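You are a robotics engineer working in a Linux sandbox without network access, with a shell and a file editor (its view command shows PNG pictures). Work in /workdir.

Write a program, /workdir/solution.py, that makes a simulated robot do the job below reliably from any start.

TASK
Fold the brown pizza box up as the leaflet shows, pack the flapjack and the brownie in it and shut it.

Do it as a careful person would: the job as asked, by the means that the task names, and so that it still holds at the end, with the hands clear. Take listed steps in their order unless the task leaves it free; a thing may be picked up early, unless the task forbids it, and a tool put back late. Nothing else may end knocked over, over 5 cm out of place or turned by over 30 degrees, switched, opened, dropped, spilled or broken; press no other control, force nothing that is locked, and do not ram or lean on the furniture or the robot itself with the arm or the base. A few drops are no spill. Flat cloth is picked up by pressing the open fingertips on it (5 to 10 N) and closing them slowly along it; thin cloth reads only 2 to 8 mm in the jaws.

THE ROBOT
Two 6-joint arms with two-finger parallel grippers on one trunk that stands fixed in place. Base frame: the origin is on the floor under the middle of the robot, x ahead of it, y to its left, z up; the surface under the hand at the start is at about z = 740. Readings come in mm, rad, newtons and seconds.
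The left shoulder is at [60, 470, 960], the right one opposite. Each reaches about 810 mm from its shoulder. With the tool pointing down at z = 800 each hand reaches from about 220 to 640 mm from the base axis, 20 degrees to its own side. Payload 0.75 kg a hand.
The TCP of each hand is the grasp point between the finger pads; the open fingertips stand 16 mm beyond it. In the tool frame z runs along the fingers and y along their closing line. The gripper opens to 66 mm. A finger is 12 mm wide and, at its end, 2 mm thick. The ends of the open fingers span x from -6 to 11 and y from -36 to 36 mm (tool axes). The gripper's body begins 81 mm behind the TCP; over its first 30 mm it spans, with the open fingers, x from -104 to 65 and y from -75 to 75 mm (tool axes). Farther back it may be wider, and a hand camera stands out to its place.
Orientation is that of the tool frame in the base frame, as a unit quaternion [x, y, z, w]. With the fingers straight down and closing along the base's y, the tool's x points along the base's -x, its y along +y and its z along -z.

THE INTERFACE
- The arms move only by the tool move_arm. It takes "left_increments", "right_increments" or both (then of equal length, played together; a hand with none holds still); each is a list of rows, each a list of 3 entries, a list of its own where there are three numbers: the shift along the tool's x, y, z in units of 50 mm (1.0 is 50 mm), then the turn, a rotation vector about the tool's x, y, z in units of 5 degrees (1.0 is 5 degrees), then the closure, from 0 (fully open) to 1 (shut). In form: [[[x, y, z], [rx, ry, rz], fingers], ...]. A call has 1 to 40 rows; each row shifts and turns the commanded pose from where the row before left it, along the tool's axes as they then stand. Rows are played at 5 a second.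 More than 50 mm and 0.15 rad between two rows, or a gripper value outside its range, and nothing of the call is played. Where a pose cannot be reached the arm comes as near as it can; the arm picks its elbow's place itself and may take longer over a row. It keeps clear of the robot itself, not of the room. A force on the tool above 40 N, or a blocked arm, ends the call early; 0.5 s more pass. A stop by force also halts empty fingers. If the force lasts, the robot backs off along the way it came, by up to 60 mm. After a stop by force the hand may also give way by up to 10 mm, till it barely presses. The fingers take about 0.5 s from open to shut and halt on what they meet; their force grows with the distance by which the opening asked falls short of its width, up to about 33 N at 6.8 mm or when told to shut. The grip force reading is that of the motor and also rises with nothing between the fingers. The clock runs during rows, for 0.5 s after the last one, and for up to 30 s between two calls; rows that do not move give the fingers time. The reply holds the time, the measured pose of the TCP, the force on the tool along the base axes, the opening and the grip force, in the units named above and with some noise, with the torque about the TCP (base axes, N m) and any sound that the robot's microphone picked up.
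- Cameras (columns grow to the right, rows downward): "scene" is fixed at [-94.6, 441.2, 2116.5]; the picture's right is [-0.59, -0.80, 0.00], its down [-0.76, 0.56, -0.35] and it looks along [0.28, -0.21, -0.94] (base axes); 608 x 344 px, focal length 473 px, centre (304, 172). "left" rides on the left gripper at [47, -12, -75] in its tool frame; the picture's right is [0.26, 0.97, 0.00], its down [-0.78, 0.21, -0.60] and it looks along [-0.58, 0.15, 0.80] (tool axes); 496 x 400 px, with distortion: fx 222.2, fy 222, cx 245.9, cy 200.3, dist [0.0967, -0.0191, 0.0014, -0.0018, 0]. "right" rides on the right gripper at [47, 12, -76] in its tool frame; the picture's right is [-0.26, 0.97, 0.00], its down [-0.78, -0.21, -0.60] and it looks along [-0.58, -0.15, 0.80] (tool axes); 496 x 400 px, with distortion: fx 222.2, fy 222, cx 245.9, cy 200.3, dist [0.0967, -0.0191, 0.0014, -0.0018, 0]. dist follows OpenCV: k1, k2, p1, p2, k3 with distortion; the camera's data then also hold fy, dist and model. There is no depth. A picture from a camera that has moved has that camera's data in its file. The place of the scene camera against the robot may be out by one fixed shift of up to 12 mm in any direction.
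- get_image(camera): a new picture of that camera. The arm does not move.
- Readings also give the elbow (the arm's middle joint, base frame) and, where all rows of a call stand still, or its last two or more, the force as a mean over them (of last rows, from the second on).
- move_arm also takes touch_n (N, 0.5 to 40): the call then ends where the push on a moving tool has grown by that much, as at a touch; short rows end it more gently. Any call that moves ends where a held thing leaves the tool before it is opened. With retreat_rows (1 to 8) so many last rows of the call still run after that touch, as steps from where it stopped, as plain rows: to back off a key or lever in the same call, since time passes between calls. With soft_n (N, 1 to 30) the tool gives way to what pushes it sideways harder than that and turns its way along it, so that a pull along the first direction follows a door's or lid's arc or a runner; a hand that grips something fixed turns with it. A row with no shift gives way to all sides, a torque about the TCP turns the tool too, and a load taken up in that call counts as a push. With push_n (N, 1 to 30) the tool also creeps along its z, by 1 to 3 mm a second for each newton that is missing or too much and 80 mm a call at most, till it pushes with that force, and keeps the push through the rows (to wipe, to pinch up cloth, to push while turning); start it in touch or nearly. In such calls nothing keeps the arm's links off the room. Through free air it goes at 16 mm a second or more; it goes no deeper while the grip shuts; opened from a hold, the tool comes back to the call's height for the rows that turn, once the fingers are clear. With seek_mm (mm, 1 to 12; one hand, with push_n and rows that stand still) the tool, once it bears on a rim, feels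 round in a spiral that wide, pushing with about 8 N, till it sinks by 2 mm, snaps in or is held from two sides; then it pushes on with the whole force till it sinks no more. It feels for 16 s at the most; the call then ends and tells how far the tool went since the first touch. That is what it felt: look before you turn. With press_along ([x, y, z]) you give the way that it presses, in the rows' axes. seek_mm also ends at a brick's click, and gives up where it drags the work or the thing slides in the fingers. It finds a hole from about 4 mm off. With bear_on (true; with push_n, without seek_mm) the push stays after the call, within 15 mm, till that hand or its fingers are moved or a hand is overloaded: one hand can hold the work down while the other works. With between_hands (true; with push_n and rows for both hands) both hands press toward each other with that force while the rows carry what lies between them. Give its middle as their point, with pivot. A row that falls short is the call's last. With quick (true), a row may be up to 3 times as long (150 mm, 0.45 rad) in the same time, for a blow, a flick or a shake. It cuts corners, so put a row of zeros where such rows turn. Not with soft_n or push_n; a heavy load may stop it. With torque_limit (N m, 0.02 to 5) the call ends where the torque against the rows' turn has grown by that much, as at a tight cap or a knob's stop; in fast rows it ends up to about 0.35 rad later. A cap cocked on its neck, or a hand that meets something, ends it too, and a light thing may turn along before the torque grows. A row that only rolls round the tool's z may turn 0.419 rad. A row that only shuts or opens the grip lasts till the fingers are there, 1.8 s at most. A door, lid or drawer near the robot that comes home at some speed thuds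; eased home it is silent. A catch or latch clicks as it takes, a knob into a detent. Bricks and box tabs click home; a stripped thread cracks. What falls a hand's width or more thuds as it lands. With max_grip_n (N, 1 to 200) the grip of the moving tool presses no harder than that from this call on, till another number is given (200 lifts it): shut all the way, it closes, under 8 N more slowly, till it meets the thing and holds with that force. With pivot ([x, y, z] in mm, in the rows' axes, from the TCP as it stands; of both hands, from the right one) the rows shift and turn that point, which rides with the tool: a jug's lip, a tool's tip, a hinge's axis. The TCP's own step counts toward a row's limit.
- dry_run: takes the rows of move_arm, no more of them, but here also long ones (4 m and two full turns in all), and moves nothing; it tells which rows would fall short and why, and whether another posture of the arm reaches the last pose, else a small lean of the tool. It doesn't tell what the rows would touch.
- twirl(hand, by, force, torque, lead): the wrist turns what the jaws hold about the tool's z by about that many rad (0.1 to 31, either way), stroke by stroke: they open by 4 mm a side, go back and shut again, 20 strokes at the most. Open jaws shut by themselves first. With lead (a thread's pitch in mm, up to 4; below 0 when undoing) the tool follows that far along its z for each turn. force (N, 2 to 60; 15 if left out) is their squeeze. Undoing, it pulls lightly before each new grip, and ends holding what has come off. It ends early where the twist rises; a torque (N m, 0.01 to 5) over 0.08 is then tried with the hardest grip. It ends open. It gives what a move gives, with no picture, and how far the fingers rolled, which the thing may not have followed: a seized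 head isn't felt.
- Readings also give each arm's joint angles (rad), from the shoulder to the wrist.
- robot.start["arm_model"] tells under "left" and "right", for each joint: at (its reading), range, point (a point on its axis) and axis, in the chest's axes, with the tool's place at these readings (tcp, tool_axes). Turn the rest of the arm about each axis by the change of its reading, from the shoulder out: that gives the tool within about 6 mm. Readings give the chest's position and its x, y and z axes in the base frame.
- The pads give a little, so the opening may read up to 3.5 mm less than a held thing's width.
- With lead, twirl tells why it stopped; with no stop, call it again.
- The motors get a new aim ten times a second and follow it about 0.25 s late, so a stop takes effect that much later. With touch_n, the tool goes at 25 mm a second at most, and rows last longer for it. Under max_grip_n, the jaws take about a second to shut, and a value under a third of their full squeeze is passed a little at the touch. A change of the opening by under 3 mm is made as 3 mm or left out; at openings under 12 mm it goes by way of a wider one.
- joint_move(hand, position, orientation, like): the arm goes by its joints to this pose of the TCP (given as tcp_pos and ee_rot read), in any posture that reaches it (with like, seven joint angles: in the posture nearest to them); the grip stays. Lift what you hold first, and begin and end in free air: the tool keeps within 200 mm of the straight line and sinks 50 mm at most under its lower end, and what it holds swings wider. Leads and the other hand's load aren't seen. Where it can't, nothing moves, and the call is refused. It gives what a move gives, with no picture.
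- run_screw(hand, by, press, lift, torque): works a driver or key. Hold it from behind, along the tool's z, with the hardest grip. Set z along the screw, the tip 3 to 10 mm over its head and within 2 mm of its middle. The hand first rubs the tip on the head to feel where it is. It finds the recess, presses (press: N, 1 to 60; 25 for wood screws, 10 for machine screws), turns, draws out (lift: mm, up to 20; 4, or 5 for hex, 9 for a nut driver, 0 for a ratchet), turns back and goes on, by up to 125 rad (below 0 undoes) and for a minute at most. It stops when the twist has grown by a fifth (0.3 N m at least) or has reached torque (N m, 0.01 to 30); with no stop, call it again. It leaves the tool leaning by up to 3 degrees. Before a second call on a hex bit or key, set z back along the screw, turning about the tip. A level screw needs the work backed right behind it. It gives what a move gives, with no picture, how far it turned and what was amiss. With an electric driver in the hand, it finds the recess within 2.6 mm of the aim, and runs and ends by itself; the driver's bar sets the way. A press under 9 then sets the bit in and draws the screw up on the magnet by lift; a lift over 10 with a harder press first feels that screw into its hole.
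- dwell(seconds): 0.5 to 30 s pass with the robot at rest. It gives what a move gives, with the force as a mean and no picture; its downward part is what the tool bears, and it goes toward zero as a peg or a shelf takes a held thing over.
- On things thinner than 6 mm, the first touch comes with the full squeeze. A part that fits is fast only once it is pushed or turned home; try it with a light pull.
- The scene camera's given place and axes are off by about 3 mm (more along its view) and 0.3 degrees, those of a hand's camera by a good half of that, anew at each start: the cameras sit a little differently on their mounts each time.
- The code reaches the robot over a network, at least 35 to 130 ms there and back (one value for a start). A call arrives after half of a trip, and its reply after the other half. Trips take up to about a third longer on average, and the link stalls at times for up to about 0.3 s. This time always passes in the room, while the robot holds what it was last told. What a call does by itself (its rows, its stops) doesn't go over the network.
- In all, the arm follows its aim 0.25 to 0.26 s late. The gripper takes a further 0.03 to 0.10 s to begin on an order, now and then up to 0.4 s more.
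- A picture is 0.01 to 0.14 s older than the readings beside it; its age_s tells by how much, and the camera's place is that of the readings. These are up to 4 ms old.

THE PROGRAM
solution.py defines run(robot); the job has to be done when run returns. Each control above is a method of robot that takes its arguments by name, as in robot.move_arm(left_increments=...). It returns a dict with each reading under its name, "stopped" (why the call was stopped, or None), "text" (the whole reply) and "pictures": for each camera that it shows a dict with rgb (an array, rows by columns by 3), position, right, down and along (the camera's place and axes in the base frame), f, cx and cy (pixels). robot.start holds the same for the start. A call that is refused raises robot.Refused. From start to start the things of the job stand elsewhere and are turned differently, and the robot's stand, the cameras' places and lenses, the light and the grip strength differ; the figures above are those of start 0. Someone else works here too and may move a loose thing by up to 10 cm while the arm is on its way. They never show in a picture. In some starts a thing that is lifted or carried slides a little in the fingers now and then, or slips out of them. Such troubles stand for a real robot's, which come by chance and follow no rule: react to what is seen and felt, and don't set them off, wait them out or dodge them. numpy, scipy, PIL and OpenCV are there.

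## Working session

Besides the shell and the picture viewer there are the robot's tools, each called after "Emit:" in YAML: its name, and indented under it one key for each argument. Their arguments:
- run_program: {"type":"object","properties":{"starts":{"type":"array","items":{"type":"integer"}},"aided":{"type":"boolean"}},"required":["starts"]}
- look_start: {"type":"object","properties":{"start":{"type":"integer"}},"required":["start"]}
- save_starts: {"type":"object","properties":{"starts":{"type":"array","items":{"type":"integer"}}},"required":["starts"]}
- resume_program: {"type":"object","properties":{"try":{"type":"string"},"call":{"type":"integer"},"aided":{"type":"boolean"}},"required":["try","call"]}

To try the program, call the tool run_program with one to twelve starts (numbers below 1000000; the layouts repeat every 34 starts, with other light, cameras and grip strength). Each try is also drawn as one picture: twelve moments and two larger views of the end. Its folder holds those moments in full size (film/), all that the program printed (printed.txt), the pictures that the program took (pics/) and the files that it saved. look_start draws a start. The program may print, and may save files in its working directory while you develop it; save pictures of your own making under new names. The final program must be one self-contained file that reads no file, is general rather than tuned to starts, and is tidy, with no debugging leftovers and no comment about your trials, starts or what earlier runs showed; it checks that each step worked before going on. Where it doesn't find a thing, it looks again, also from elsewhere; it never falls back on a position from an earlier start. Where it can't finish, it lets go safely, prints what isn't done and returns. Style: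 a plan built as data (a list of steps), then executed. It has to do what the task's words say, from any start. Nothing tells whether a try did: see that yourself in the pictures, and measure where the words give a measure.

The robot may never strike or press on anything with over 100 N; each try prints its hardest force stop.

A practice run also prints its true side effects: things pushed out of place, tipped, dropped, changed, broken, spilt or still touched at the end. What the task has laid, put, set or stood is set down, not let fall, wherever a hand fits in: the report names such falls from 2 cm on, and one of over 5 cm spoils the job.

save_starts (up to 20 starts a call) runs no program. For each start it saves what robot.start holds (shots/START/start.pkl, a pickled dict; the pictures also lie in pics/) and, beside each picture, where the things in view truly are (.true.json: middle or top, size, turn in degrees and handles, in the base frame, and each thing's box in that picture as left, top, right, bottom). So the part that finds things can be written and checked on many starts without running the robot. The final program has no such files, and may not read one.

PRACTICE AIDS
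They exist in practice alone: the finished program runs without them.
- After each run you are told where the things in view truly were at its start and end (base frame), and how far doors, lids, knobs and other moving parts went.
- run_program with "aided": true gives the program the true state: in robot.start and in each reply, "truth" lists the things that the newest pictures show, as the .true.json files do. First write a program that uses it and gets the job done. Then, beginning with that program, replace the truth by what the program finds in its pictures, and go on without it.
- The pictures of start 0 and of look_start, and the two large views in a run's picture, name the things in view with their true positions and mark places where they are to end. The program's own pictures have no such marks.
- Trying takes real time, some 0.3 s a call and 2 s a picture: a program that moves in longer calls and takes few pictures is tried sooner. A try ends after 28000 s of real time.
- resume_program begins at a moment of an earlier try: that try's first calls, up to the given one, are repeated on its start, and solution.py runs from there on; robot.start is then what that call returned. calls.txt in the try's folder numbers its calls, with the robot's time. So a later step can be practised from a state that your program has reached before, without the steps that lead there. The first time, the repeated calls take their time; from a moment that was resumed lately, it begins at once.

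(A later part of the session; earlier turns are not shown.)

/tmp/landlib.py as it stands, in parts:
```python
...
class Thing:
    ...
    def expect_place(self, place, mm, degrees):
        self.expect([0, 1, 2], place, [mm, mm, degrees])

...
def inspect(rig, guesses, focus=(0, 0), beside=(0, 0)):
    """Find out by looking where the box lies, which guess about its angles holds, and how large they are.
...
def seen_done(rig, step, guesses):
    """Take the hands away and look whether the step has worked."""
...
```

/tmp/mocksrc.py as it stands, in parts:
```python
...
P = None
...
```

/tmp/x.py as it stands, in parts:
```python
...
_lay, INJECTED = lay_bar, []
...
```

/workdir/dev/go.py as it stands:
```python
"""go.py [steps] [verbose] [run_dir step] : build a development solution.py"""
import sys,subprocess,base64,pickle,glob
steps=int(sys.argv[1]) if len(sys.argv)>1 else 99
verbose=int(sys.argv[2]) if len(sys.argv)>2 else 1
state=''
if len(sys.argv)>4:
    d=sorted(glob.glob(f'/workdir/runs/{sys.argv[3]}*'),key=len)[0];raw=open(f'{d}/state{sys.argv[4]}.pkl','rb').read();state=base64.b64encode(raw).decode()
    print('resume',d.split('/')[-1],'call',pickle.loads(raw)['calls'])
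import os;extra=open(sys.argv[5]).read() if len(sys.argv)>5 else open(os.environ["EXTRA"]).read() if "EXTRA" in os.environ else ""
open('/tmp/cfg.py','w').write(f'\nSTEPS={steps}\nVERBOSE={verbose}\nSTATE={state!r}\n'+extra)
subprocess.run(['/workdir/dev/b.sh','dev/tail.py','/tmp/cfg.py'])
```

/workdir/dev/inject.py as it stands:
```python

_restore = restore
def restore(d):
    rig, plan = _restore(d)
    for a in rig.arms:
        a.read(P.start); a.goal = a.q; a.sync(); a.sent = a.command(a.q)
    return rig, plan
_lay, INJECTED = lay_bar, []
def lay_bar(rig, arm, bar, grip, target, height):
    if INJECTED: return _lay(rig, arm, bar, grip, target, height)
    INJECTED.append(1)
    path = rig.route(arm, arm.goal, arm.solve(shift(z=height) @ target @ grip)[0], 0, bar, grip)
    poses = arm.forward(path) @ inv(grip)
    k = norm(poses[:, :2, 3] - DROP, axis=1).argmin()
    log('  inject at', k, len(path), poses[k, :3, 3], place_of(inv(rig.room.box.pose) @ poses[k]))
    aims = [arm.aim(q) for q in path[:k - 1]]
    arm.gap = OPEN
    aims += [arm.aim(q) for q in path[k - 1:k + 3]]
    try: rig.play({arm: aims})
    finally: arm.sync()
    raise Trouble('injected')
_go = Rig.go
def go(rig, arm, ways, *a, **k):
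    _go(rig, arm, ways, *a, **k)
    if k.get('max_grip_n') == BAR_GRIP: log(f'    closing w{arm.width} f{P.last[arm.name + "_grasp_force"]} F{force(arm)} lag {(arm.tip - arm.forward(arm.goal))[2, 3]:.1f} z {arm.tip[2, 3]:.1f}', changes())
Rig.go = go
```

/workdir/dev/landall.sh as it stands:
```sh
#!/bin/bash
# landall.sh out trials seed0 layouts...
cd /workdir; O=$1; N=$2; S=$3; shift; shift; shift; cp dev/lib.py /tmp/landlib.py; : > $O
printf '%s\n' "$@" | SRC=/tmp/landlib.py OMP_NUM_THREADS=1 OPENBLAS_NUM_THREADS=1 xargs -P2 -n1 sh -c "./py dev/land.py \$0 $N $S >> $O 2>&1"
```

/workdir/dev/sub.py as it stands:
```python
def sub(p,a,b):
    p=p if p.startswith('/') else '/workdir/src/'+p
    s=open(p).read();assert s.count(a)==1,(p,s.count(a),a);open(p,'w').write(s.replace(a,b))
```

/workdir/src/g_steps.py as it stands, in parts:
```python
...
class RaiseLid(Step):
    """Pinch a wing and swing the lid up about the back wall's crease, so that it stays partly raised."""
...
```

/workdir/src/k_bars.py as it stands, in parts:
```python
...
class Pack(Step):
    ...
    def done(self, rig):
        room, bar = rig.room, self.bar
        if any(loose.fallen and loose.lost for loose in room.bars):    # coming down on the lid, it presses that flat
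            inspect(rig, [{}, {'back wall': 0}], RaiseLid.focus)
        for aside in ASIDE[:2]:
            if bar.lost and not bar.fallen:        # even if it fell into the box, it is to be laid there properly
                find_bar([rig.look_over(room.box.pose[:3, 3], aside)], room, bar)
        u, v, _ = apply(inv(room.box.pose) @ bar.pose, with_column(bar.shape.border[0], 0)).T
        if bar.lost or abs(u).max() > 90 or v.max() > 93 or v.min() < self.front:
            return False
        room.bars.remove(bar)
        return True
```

```bash
cd /workdir && for f in $(grep -l "slip card" /tmp/land/pack*.txt); do awk -v f=$(basename $f) '/slip card/{s=$0; on=1; next} on&&/  park /{on=0} on&&/  slide /{print f, s; on=0}' $f; done | cut -c1-120; cat /tmp/land/pack23_27.txt | uniq -c
```

```text
pack10_21.txt   slip card [ 371.   62. -105.] box frame [51. 51.] ease 25.0
pack15_25.txt   slip card [423.  -4. -60.] box frame [ 15. -38.] ease 24.166666666666668
pack1_28.txt   slip card [ 365.   27. -175.] box frame [ 44. -10.] ease 25.0
pack21_21.txt   slip card [436.  53. -65.] box frame [ 45. -52.] ease 25.0
pack21_24.txt   slip card [266. 109. -99.] box frame [-106.   43.] ease 24.166666666666668
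pack22_23.txt   slip card [350. -98.  79.] box frame [ 64. -59.] ease 25.0
pack22_25.txt   slip card [ 317. -176.  106.] box frame [  37. -139.] ease 25.0
pack23_27.txt   slip card [ 406.  138. -133.] box frame [41. 68.] ease 25.0
pack23_28.txt   slip card [380.   6. -75.] box frame [-10. -58.] ease 25.0
pack23_3.txt   slip card [ 337.  143. -123.] box frame [-27.  85.] ease 25.0
pack23_9.txt   slip card [302. 102. -74.] box frame [-67.  53.] ease 25.0
pack24_23.txt   slip card [466.   9.  46.] box frame [52. 52.] ease 23.333333333333332
pack26_25.txt   slip card [540. -75. -30.] box frame [124. -31.] ease 23.333333333333332
pack28_22.txt   slip card [ 293. -111.   92.] box frame [-10. -60.] ease 25.0
pack4_25.txt   slip card [309.  95.  52.] box frame [-46.  65.] ease 25.0
pack6_20.txt   slip card [ 449. -105.   85.] box frame [ 70. -56.] ease 25.0
pack8_20.txt   slip card [419.  20. -58.] box frame [ 53. -53.] ease 23.333333333333332
pack8_27.txt   slip card [517.  11.  53.] box frame [149. -83.] ease 10.975117033554445
pack9_20.txt   slip card [374. -56.  86.] box frame [ -6. -54.] ease 25.0
      1 == pack the flapjack
      1   slip card [ 406.  138. -133.] box frame [41. 68.] ease 25.0
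      1   seek flapjack [ 407.  137. -133.] ease 25.0
      7   cannot flapjack [ 407.  137. -133.] False 
      1   slide [500. -30. 105.]
      1   park flapjack [ 440.  200. -120.] False 
      1 == pack the brownie
      1   slide [480. -30. 153.]
      1 == shut the lid
      1 pack the flapjack: slip
      4 pack the flapjack: a bar is in the way
```

```bash
cd /workdir && while pgrep -f dev/land.py >/dev/null; do sleep 5; done; wc -l < /tmp/land_pack.txt; grep -E "FAIL|Error" /tmp/land_pack.txt | cut -c1-170
```

```text
306
32 26 card FAIL 9s s0 p0 n0 c0   5 {'a bar is in the way'}
```

```bash
cd /workdir && KIND=park dev/landall.sh /tmp/land_park.txt 4 40 0 1 4 5 7 8 9 10 11 13 14 15 17 18 21 23 25 27 28 31 32 2 16 19 24 26
```

```text
Still running in the background as job /tmp/bash_jobs.1000/119b20acef05 (pid 5334).
```

```bash
cd /workdir; uniq -c /tmp/land/pack32_26.txt; sleep 560; cat /tmp/land_park.txt | cut -c1-140 | grep -E "FAIL|SWEPT|Error|\{"; wc -l < /tmp/land_park.txt
```

```text
      1 == pack the flapjack
      1   slip card [355.  85.  84.] box frame [60. 53.] ease 25.0
      1   seek flapjack [357.  85.  85.] ease 25.0
      7   cannot flapjack [357.  85.  85.] False 
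      1 pack the flapjack: slip
      5 pack the flapjack: a bar is in the way
46
```

```bash
cd /workdir && (echo "ATTEMPTS=4;DROP=None"; cat dev/inject.py; cat <<'E'
INJECTED.append(1)
_restore2 = restore
def restore(d):
    rig, plan = _restore2(d); P.calls = 523
    bar = rig.room.bars[0]; bar.fallen = bar.lost = True; bar.expect_place((350, 390, 10), 30, 30)
    return rig, plan
E
) > /tmp/x.py; python3 dev/go.py 99 1 103_start159 13 /tmp/x.py
```

```text
resume 103_start159 call 509
```

Emit:
resume_program:
  try: "103_start159"
  call: 523
  aided: true

```text
start 159: the program ran to its end; ended at 1733 s after 99 calls; force stops 0; side effects: none; picture: runs/110_start159/film.png
truly, at the start (base frame, mm): brown pizza box middle [363.0, 223.0, 741.0], turned 73.0 degrees; flapjack middle [430.0, -40.0, 748.0], turned 67.0 degrees; brown pizza box inside top [361.0, 223.0, 743.0], turned 73.0 degrees; brownie middle [568.0, -34.0, 748.0], turned 169.0 degrees; brown pizza box right side middle [396.0, 333.0, 741.0], turned to -0.0 degrees (shut 90.0, open 0.0); brown pizza box right back ear middle [284.0, 367.0, 741.0], turned to 0.0 degrees (shut 90.0, open 0.0); brown pizza box back wall middle [248.0, 258.0, 741.0], turned to -0.0 degrees (shut 90.0, open 0.0); leaflet middle [474.0, 523.0, 873.0], turned -46.0 degrees; brown pizza box right front ear middle [509.0, 299.0, 741.0], turned to -0.0 degrees (shut 90.0, open 0.0); brown pizza box front wall middle [478.0, 188.0, 741.0], turned to -0.0 degrees (shut 90.0, open 0.0); brown pizza box left side middle [329.0, 113.0, 741.0], turned to 0.0 degrees (shut 90.0, open 0.0); brown pizza box wall top middle [508.0, 179.0, 741.0], turned to -0.0 degrees (shut 90.0, open 0.0);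 brown pizza box left back ear middle [217.0, 147.0, 741.0], turned to 0.0 degrees (shut 90.0, open 0.0); brown pizza box left front ear middle [442.0, 79.0, 741.0], turned to -0.0 degrees (shut 90.0, open 0.0); brown pizza box inner wall middle [538.0, 169.0, 741.0], turned to -0.0 degrees (shut 90.0, open 0.0); brown pizza box lid middle [138.0, 291.0, 741.0], turned to 0.0 degrees (shut 90.0, open 0.0)
truly, at the end (base frame, mm): brown pizza box middle [385.0, 2.0, 741.0], turned 9.0 degrees; flapjack middle [382.0, 42.0, 751.0], turned -81.0 degrees; brown pizza box inside top [385.0, 4.0, 743.0], turned 9.0 degrees; brownie middle [391.0, -23.0, 751.0], turned -82.0 degrees; leaflet middle [474.0, 523.0, 873.0], turned -46.0 degrees; brown pizza box lid flap middle [335.0, 337.0, 761.0], turned to 46.5 degrees (shut 90.0, open 0.0)
truly, parts that move: brown pizza box right side turns from 90 (shut) to 0 (open) degrees: -0 at the start, -0 to 90.2 on the way, 88.6 at the end; brown pizza box right back ear turns from 90 (shut) to 0 (open) degrees: 0 at the start, 0 to 84.6 on the way, 84.6 at the end; brown pizza box back wall turns from 90 (shut) to 0 (open) degrees: -0 at the start, -0 to 7.2 on the way, 3.1 at the end; brown pizza box right front ear turns from 90 (shut) to 0 (open) degrees: -0 at the start, -0 to 90 on the way, 90 at the end; brown pizza box front wall turns from 90 (shut) to 0 (open) degrees: -0 at the start, -0 to 89.6 on the way, 89.6 at the end; brown pizza box left side turns from 90 (shut) to 0 (open) degrees: 0 at the start, 0 to 91.3 on the way, 90.7 at the end; brown pizza box wall top turns from 90 (shut) to 0 (open) degrees: -0 at the start, -0 to 80 on the way, 80 at the end; brown pizza box left back ear turns from 90 (shut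) to 0 (open) degrees: 0 at the start, 0 to 89 on the way, 89 at the end
shut the lid: no hand fits in
shut the lid: no hand fits in
```

```bash
cd /workdir && cat runs/110_start159/log.txt | grep -v -E "closing|sync|bar w" | cut -c1-150; cat /tmp/land_park.txt | cut -c1-140 | grep -E "FAIL|SWEPT|Error|\{"; wc -l < /tmp/land_park.txt
```

```text
[523 1460s] == 13 pack the brownie
[527 1465s]    find True False [248. 390. -82.] RS=90 LS=91 rb=85 lb=89 BW=7 LID=-3 FL=67 rw=92 lw=94 x=359 y=58 yaw=9 fx=359 fy=98 fz=751 fyaw=-80 bx
[530 1471s]    find True False [247. 390. -82.] 
[530 1471s]   seek_bar [247. 390. -82.] 
[530 1471s]   slide [360.  63.   8.] -> [380.   0.   8.]
[534 1485s]    l confirm err [5. 2. 1.] rb:90/85 WT:74/80 BW:27/7 LID:0/-3 rw:89/92 rf=90 FW=90 WT=80 IW=99
[535 1489s]    l take lag[ 1.  3. -3.] F[ 1. -3. -2.] w2  x=366 y=61 fx=362 fy=100
[537 1492s]    l leave lag[ 2.  1. -2.] F[ 0.  1. -1.] w30  x=383 y=3 fx=380 fy=42
[537 1492s]   slid to [380.   0.   8.] 
[541 1504s]   inspect err [-2. -4. -0.] RS:87/90 LS:94/91 rb:91/85 WT:73/80 BW:23/7 LID:-0/-3 | 
[541 1504s]   cast left spare 16 at [381.  -1.   9.]
[544 1507s]    l confirm [250. 391. -81.] 
[546 1508s]    l confirm [250. 391. -81.] 
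[552 1520s]   took w45.1 f6.1 bx=241 bz=791
[558 1538s]   laid bx=390 by=-23 bz=751 byaw=-81
[562 1554s]   inspect err [-2. -6. -0.] RS:87/90 LS:94/91 rb:90/85 WT:72/80 BW:21/7 LID:-0/-3 rw:96/92 | 
[565 1562s] == 14 shut the lid
[565 1562s]   cast left spare 21 at [381.  -3.   9.]
[567 1567s]    r confirm err [-2. -5. -0.] RS:87/90 LS:94/91 rb:90/85 WT:72/80 BW:21/7 LID:-0/-3 rw:96/92 
[568 1570s]    r take lag[ 2.  2. -0.] F[-5. -4.  4.] w2  RS=89
[570 1583s]    l raise lag[ 4. -3. -3.] F[-1.  2.  0.] w0  BW=3 FL=54
[572 1591s]    r free lag[4. 2. 1.] F[ 1. -1. -1.] w26  y=4
[573 1594s]    l lower lag[-0. -3. -4.] F[ 0. -1.  0.] w0  
[575 1598s]    r confirm err [-2. -8. -0.] LS:94/91 rb:90/85 WT:72/80 BW:90/3 LID:62/-4 FL:65/54 rw:96/92 
[576 1601s]    r catch lag[-3. -1. -1.] F[-1.  1.  0.] w53  
[577 1604s]    l block lag[ 0. -1. -3.] F[-1.  2.  1.] w0  
[578 1606s]    r curl lag[-7.  5. -2.] F[1. 1. 0.] w39  
[579 1609s]    r tuck lag[-2. -2. -2.] F[-2. -2.  0.] w66 H[ 1. -7. -2.] [-1.  1.  0.] 
[580 1610s]    r press lag[-4. -3. -8.] F[2. 1. 1.] w66  
[582 1620s]    r off lag[ 2. -1.  5.] F[ 0.  0. -1.] w66  
[583 1622s]    l leave lag[ 2. -4. -3.] F[0. 0. 0.] w0  
[590 1639s]   inspect err [-2. -5. -0.] RS:86/89 LS:94/91 rb:90/85 WT:72/80 BW:17/3 LID:1/-4 FL:65/54 rw:96/92 | 
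[590 1639s]   cast left spare 19 at [382.  -2.   9.]
[592 1644s]    r confirm err [-1. -5. -0.] RS:86/89 LS:94/91 rb:90/85 WT:72/80 BW:17/3 LID:1/-4 FL:65/54 rw:96/92 
[593 1647s]    r take lag[2. 1. 2.] F[-3. -2.  2.] w2  
[595 1660s]    l raise lag[2. 1. 2.] F[-2.  3. -0.] w0  FL=25 x=385 by=-21
[597 1668s]    r free lag[ 1. -1.  5.] F[-0.  1. -0.] w26  fy=44
[598 1671s]    l lower lag[ 0.  1. -1.] F[-0. -1.  1.] w0  
[600 1676s]    r confirm err [-1. -7. -0.] RS:86/88 LS:94/91 rb:90/85 WT:72/80 BW:90/3 LID:62/-4 FL:65/46 rw:96/92 FL=46
[601 1678s]    r catch lag[-2. -1. -2.] F[ 0. -0.  1.] w53  
[602 1681s]    l block lag[ 2.  1. -1.] F[-2.  2. -1.] w0  
[603 1683s]    r curl lag[-8.  3. -5.] F[2. 1. 0.] w39  
[604 1686s]    r tuck lag[-2.  0. -3.] F[-3. -2. -0.] w66 H[ 0. -2. -0.] [-1.  1.  1.] y=2 fx=382 fy=42 by=-23
[605 1688s]    r press lag[ -4.  -2. -10.] F[-0. -0. -0.] w66  
[607 1698s]    r off lag[ 2. -1.  0.] F[ 0.  0. -1.] w66  
[608 1700s]    l leave lag[ 3. -0.  1.] F[-0. -0. -1.] w0  
[615 1717s]   inspect err [ 1. -4. -1.] rb:90/85 WT:71/80 LID:8/-3 FL:65/46 | 
[615 1717s]   TROUBLE in prepare: no hand fits in 
[618 1725s]   inspect err [ 2. -5. -1.] rb:89/85 WT:71/80 BW:-0/3 LID:9/-3 FL:65/46 | 
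[618 1725s]   TROUBLE in prepare: no hand fits in 
[621 1733s]   inspect err [ 1. -5. -1.] rb:89/85 WT:70/80 BW:0/3 LID:9/-3 FL:65/46 | 
FAILED Traceback (most recent call last):
  File "solution.py", line 2721, in run
    carry_out(rig, stations, plan); plan.pop(0)
    ~~~~~~~~~^^^^^^^^^^^^^^^^^^^^^
  File "solution.py", line 2591, in carry_out
    raise Trouble(f'could not {step.title}')
<run_path>.Trouble: could not shut the lid

[622 1733s] end 
60
```

```bash
cd /workdir && cat > /tmp/e.py <<'E'
from sub import sub
sub('k_bars.py','''        if any(loose.fallen and loose.lost for loose in room.bars):    # coming down on the lid, it presses that flat
            inspect(rig, [{}, {'back wall': 0}], RaiseLid.focus)
''','''        if any(loose.fallen and loose.lost for loose in room.bars):    # it may have knocked the lid down
            inspect(rig, [{'back wall': angle} for angle in (0, 14, 28)], RaiseLid.focus)
''')
E
./py /tmp/e.py; cat >> /tmp/x.py <<'E'
_restore3 = restore
def restore(d):
    rig, plan = _restore3(d); seen_done(rig, plan[0], [{}])
    return rig, plan
E
python3 dev/go.py 99 1 103_start159 13 /tmp/x.py; sed -n '/^class Crease/,/^class Ear/p' src/g_steps.py | tail -42
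```

```text
resume 103_start159 call 509
        hand.come('touch')
        hand.feel('touch', UP)
        if hand.feel('push', self.crease[:3, 0], holder) > 9:
            raise Trouble('the finger rode over the edge')
        pushing = -hand.arm.force @ (hand.frame @ self.crease)[:3, 0]
        more = np.clip(EDGE_PUSH / max(pushing, 1), 1, 1.25)
        first, *rest = [replace(way, load=more * way.load) for way in hand.role.beats['flick']]
        hand.follow([replace(first, rest=1), *rest], holder)
        if not 5 < self.finger(hand)[0] < 110:
            self.slips += 1
            raise Trouble('the finger slipped off the edge')

    def perform(self, rig, hand, holder):
        holder.hold_down(27)
        if 'flick' in hand.role.beats:
            self.flick(hand, holder)
        else:
            hand.come('reach')
        hand.play('reach', holder)
        hand.play('bend', holder)
        for force in range(6, 25, 2):
            if self.finger(hand)[0] > self.peak - 2:
                break
            load = self.crease[:3, :3] @ push(self.peak, 0, force)
            hand.follow([replace(hand.role.beats['bend'][-1], load=load)], holder)
        rig.wait(SETTING)
        self.reached = self.finger(hand)[0]
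        hand.play('back', holder)
        holder.play('let go')

    def done(self, rig):
        """A fold that falls short is bent farther next time, and a degree less is asked of it."""
        angle, least = rig.room.box.angles[self.panel], self.least - self.bends
        if self.reached and angle > self.angle / 2:
            self.bends += 1
            if angle < least:
                self.peak = min(self.reached + (max(self.angle, least + 3) - angle) / SPRING_BACK, self.peak + 8, 168)
        self.reached = None
        return angle >= least


class Ear(Step):
```

Emit:
resume_program:
  try: "103_start159"
  call: 523
  aided: true

```text
start 159: the program ran to its end; ended at 1756 s after 113 calls; force stops 0; side effects: none; picture: runs/111_start159/film.png
truly, at the start (base frame, mm): brown pizza box middle [363.0, 223.0, 741.0], turned 73.0 degrees; flapjack middle [430.0, -40.0, 748.0], turned 67.0 degrees; brown pizza box inside top [361.0, 223.0, 743.0], turned 73.0 degrees; brownie middle [568.0, -34.0, 748.0], turned 169.0 degrees; brown pizza box right side middle [396.0, 333.0, 741.0], turned to -0.0 degrees (shut 90.0, open 0.0); brown pizza box right back ear middle [284.0, 367.0, 741.0], turned to 0.0 degrees (shut 90.0, open 0.0); brown pizza box back wall middle [248.0, 258.0, 741.0], turned to -0.0 degrees (shut 90.0, open 0.0); leaflet middle [474.0, 523.0, 873.0], turned -46.0 degrees; brown pizza box right front ear middle [509.0, 299.0, 741.0], turned to -0.0 degrees (shut 90.0, open 0.0); brown pizza box front wall middle [478.0, 188.0, 741.0], turned to -0.0 degrees (shut 90.0, open 0.0); brown pizza box left side middle [329.0, 113.0, 741.0], turned to 0.0 degrees (shut 90.0, open 0.0); brown pizza box wall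 top middle [508.0, 179.0, 741.0], turned to -0.0 degrees (shut 90.0, open 0.0); brown pizza box left back ear middle [217.0, 147.0, 741.0], turned to 0.0 degrees (shut 90.0, open 0.0); brown pizza box left front ear middle [442.0, 79.0, 741.0], turned to -0.0 degrees (shut 90.0, open 0.0); brown pizza box inner wall middle [538.0, 169.0, 741.0], turned to -0.0 degrees (shut 90.0, open 0.0); brown pizza box lid middle [138.0, 291.0, 741.0], turned to 0.0 degrees (shut 90.0, open 0.0)
truly, at the end (base frame, mm): leaflet middle [474.0, 523.0, 873.0], turned -46.0 degrees
truly, parts that move: brown pizza box right side turns from 90 (shut) to 0 (open) degrees: -0 at the start, -0 to 90.2 on the way, 89.9 at the end; brown pizza box right back ear turns from 90 (shut) to 0 (open) degrees: 0 at the start, 0 to 90 on the way, 89.5 at the end; brown pizza box back wall turns from 90 (shut) to 0 (open) degrees: -0 at the start, -0 to 90.4 on the way, 87.8 at the end; brown pizza box right front ear turns from 90 (shut) to 0 (open) degrees: -0 at the start, -0 to 89.6 on the way, 89.6 at the end; brown pizza box front wall turns from 90 (shut) to 0 (open) degrees: -0 at the start, -0 to 89.6 on the way, 89.6 at the end; brown pizza box left side turns from 90 (shut) to 0 (open) degrees: 0 at the start, 0 to 91.3 on the way, 91.2 at the end; brown pizza box wall top turns from 90 (shut) to 0 (open) degrees: -0 at the start, -0 to 81.2 on the way, 81.2 at the end; brown pizza box left back ear turns from 90 (shut) to 0 (open) degrees: 0 at the start, 0 to 90 on the way, 89.5 at the end
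```

```bash
cd /workdir && cat runs/111_start159/log.txt | grep -v -E "closing|sync|bar w|confirm" | cut -c1-150; cat /tmp/land_park.txt | cut -c1-140 | grep -E "FAIL|SWEPT|Error|\{"; wc -l < /tmp/land_park.txt
```

```text
[527 1469s]   inspect err [ 5. -3. -1.] RS:94/90 LS:89/91 rb:90/85 WT:73/80 BW:23/7 LID:-0/-3 rw:89/92 lw:98/94 | RS=90 LS=91 rb=85 lb=89 FW=90 WT=80 
[530 1474s]   inspect err [ 4. -6. -0.] rb:91/85 WT:73/80 LID:0/-3 FL:62/67 | 
[530 1474s] == 13 pack the brownie
[534 1480s]    find True False [249. 390. -82.] 
[537 1486s]    find True False [247. 390. -82.] 
[537 1486s]   seek_bar [247. 390. -82.] 
[537 1486s]   slide [363.  52.   9.] -> [360.  90.   9.]
[540 1504s]    l take lag[ 0.  6. -7.] F[-0.  0. -2.] w2  x=361
[543 1508s]    l leave lag[ 2.  2. -3.] F[-1.  0. -1.] w30  x=359 y=96 fx=357 fy=136
[543 1508s]   slid to [360.  90.   9.] 
[547 1519s]   inspect err [ 2. -5. -1.] rb:91/85 WT:72/80 LID:0/-3 FL:62/67 | 
[547 1519s]   cast left spare 18 at [361.  91.   9.]
[550 1528s]    r hold lag[ 1. -3.  2.] F[-2. -3. 21.] w0  
[550 1528s]    held F[-2. -4. 21.] load[  0.   0. -12.] 
[553 1536s]    l take lag[-0. -1. -1.] F[ 2.  0. -1.] w2  rw=97
[554 1542s]    l swing lag[ 1.  0. -4.] F[-3.  5. -3.] w2  rb=89 BW=74 LID=3 rw=96
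[556 1554s]    l back lag[ 0.  0. -2.] F[-0.  0. -2.] w30  BW=29 LID=-1 rw=92
[557 1556s]    r let go lag[ 5. -3. -1.] F[ 0. -1. -1.] w0  
[562 1568s]   inspect err [ 4. -6. -0.] WT:72/80 BW:24/29 LID:5/-1 FL:64/67 | 
[562 1568s]   slide [363.  89.   9.] -> [440.  60.   1.]
[566 1577s]    l take lag[-2.  6.  0.] F[ 1. -4. -2.] w2  x=357 fx=355
[568 1581s]    l leave lag[0. 6. 4.] F[-1.  0. -1.] w30  x=438 y=73 yaw=1 fx=442 fy=113 fyaw=-88
[568 1581s]   slid to [440.  60.   1.] 
[572 1592s]   inspect err [ 2. -7. -1.] WT:71/80 BW:24/28 LID:3/-1 FL:64/67 | 
[572 1592s]   cast left spare 13 at [440.  66.   1.]
[583 1607s]   took w47.0 f3.0 bz=791
[589 1626s]   laid y=70 fy=111 bx=442 by=39 bz=751 byaw=-89
[593 1641s]   inspect err [ 2. -7. -1.] WT:70/80 FL:64/67 | 
[596 1648s] == 14 shut the lid
[596 1648s]   slide [440.  63.   1.] -> [420.  30.   9.]
[599 1656s]    l take lag[ 1.  1. -3.] F[ 0. -1. -3.] w2  
[603 1660s]    l leave lag[ 2. -1. -2.] F[ 0.  0. -1.] w30  x=419 y=36 yaw=10 fx=417 fy=77 fyaw=-80 bx=427 by=6 byaw=-81
[603 1660s]   slid to [420.  30.   9.] 
[607 1672s]   inspect err [ 2. -7. -1.] WT:69/80 FL:64/67 | 
[607 1672s]   cast left spare 11 at [421.  29.   9.]
[610 1680s]    r take lag[-1.  0.  2.] F[-4. -3.  3.] w2  
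[612 1694s]    l raise lag[4. 2. 1.] F[-3.  3.  0.] w0  BW=90 LID=23
[614 1701s]    r free lag[-1. -0. -3.] F[ 3.  1. -1.] w26  
[615 1704s]    l lower lag[ 0. -1.  4.] F[1. 0. 2.] w0  LID=61
[618 1711s]    r catch lag[ 1. -4. -5.] F[1. 0. 2.] w53  LID=69 FL=69
[619 1714s]    l block lag[4. 4. 1.] F[-2.  5.  2.] w0  FL=73
[620 1716s]    r curl lag[-1. -2. -5.] F[ 3. -1.  0.] w39  LID=71 FL=108 y=34
[621 1719s]    r tuck lag[-3.  1. -4.] F[-4. -1.  1.] w66 H[ 1. -1.  0.] [-1.  0.  0.] LID=80 FL=97 y=31 fy=73 by=2
[622 1720s]    r press lag[-4. -2. -6.] F[-2. -1.  9.] w66  LID=92 FL=88
[624 1730s]    r off lag[0. 3. 1.] F[ 0. -0. -2.] w66  
[625 1732s]    l leave lag[-0.  2.  1.] F[-1.  1. -2.] w0  BW=88
[632 1750s]   inspect err [-1. -6. -1.] LS:94/91 WT:68/81 lw:91/93 | 
[635 1756s]   inspect err [ 1. -7. -1.] FW:95/90 WT:67/81 BW:90/88 LID:89/92 lw:90/93 | 
[635 1756s] ALL DONE
[636 1756s] end 
80
```

```bash
cd /workdir; pgrep -af dev/land.py; tail -n 15 /tmp/land_park.txt; grep -c . /tmp/land_park.txt; grep -E "FAIL|SWEPT" /tmp/land_park.txt | head; ls dev | head -80; wc -l src/*.py
```

```text
5339 xargs -P2 -n1 sh -c ./py dev/land.py $0 4 40 >> /tmp/land_park.txt 2>&1
5619 sh -c ./py dev/land.py $0 4 40 >> /tmp/land_park.txt 2>&1 32
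5622 sh -c ./py dev/land.py $0 4 40 >> /tmp/land_park.txt 2>&1 2
25 41 card done 32s s7 p3 n1 c0   0 
27 40 card done 29s s10 p2 n0 c0   0 
25 42 card done 28s s7 p2 n1 c0   0 
27 41 card done 33s s10 p3 n0 c0   0 
25 43 table done 29s s7 p3 n1 c0   0 
27 42 under done 31s s12 p2 n0 c0 hidden  0 
27 43 card done 29s s10 p3 n0 c0   0 
31 40 table done 28s s7 p1 n1 c0   0 
28 40 card done 44s s4 p3 n0 c0   0 
31 41 card done 28s s7 p2 n1 c0   0 
28 41 card done 42s s7 p2 n0 c0   0 
31 42 lid done 32s s7 p3 n1 c0   0 
31 43 card done 28s s7 p2 n1 c0   0 
28 42 card done 41s s6 p2 n0 c0   0 
28 43 table done 40s s6 p1 n0 c0   0 
80
arm.py
b.sh
base.py
carry.py
dbgpark.py
e_flick.py
ends.py
exp.py
flatfit.py
flick2.py
flicks.py
go.py
inject.py
inject2.py
kin.py
land.py
landall.sh
lg.sh
lib.py
mk.sh
mock.py
mock_extra.py
mockall.sh
mont.py
off.py
ops0.py
reachtest.py
recal.py
rooms.pkl
sm.sh
solution_079.py
solution_083.py
solution_099.py
solution_103.py
st.py
stress.py
stressall.sh
sub.py
swerve.py
tail.py
util.py
   119 src/a_geometry.py
   210 src/b_arm.py
   168 src/c_box.py
   347 src/d_vision.py
   273 src/e_rig.py
   190 src/f_roles.py
   508 src/g_steps.py
   155 src/h_plan.py
   131 src/i_look.py
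    68 src/j_move.py
   317 src/k_bars.py
   121 src/l_run.py
  2607 total
```

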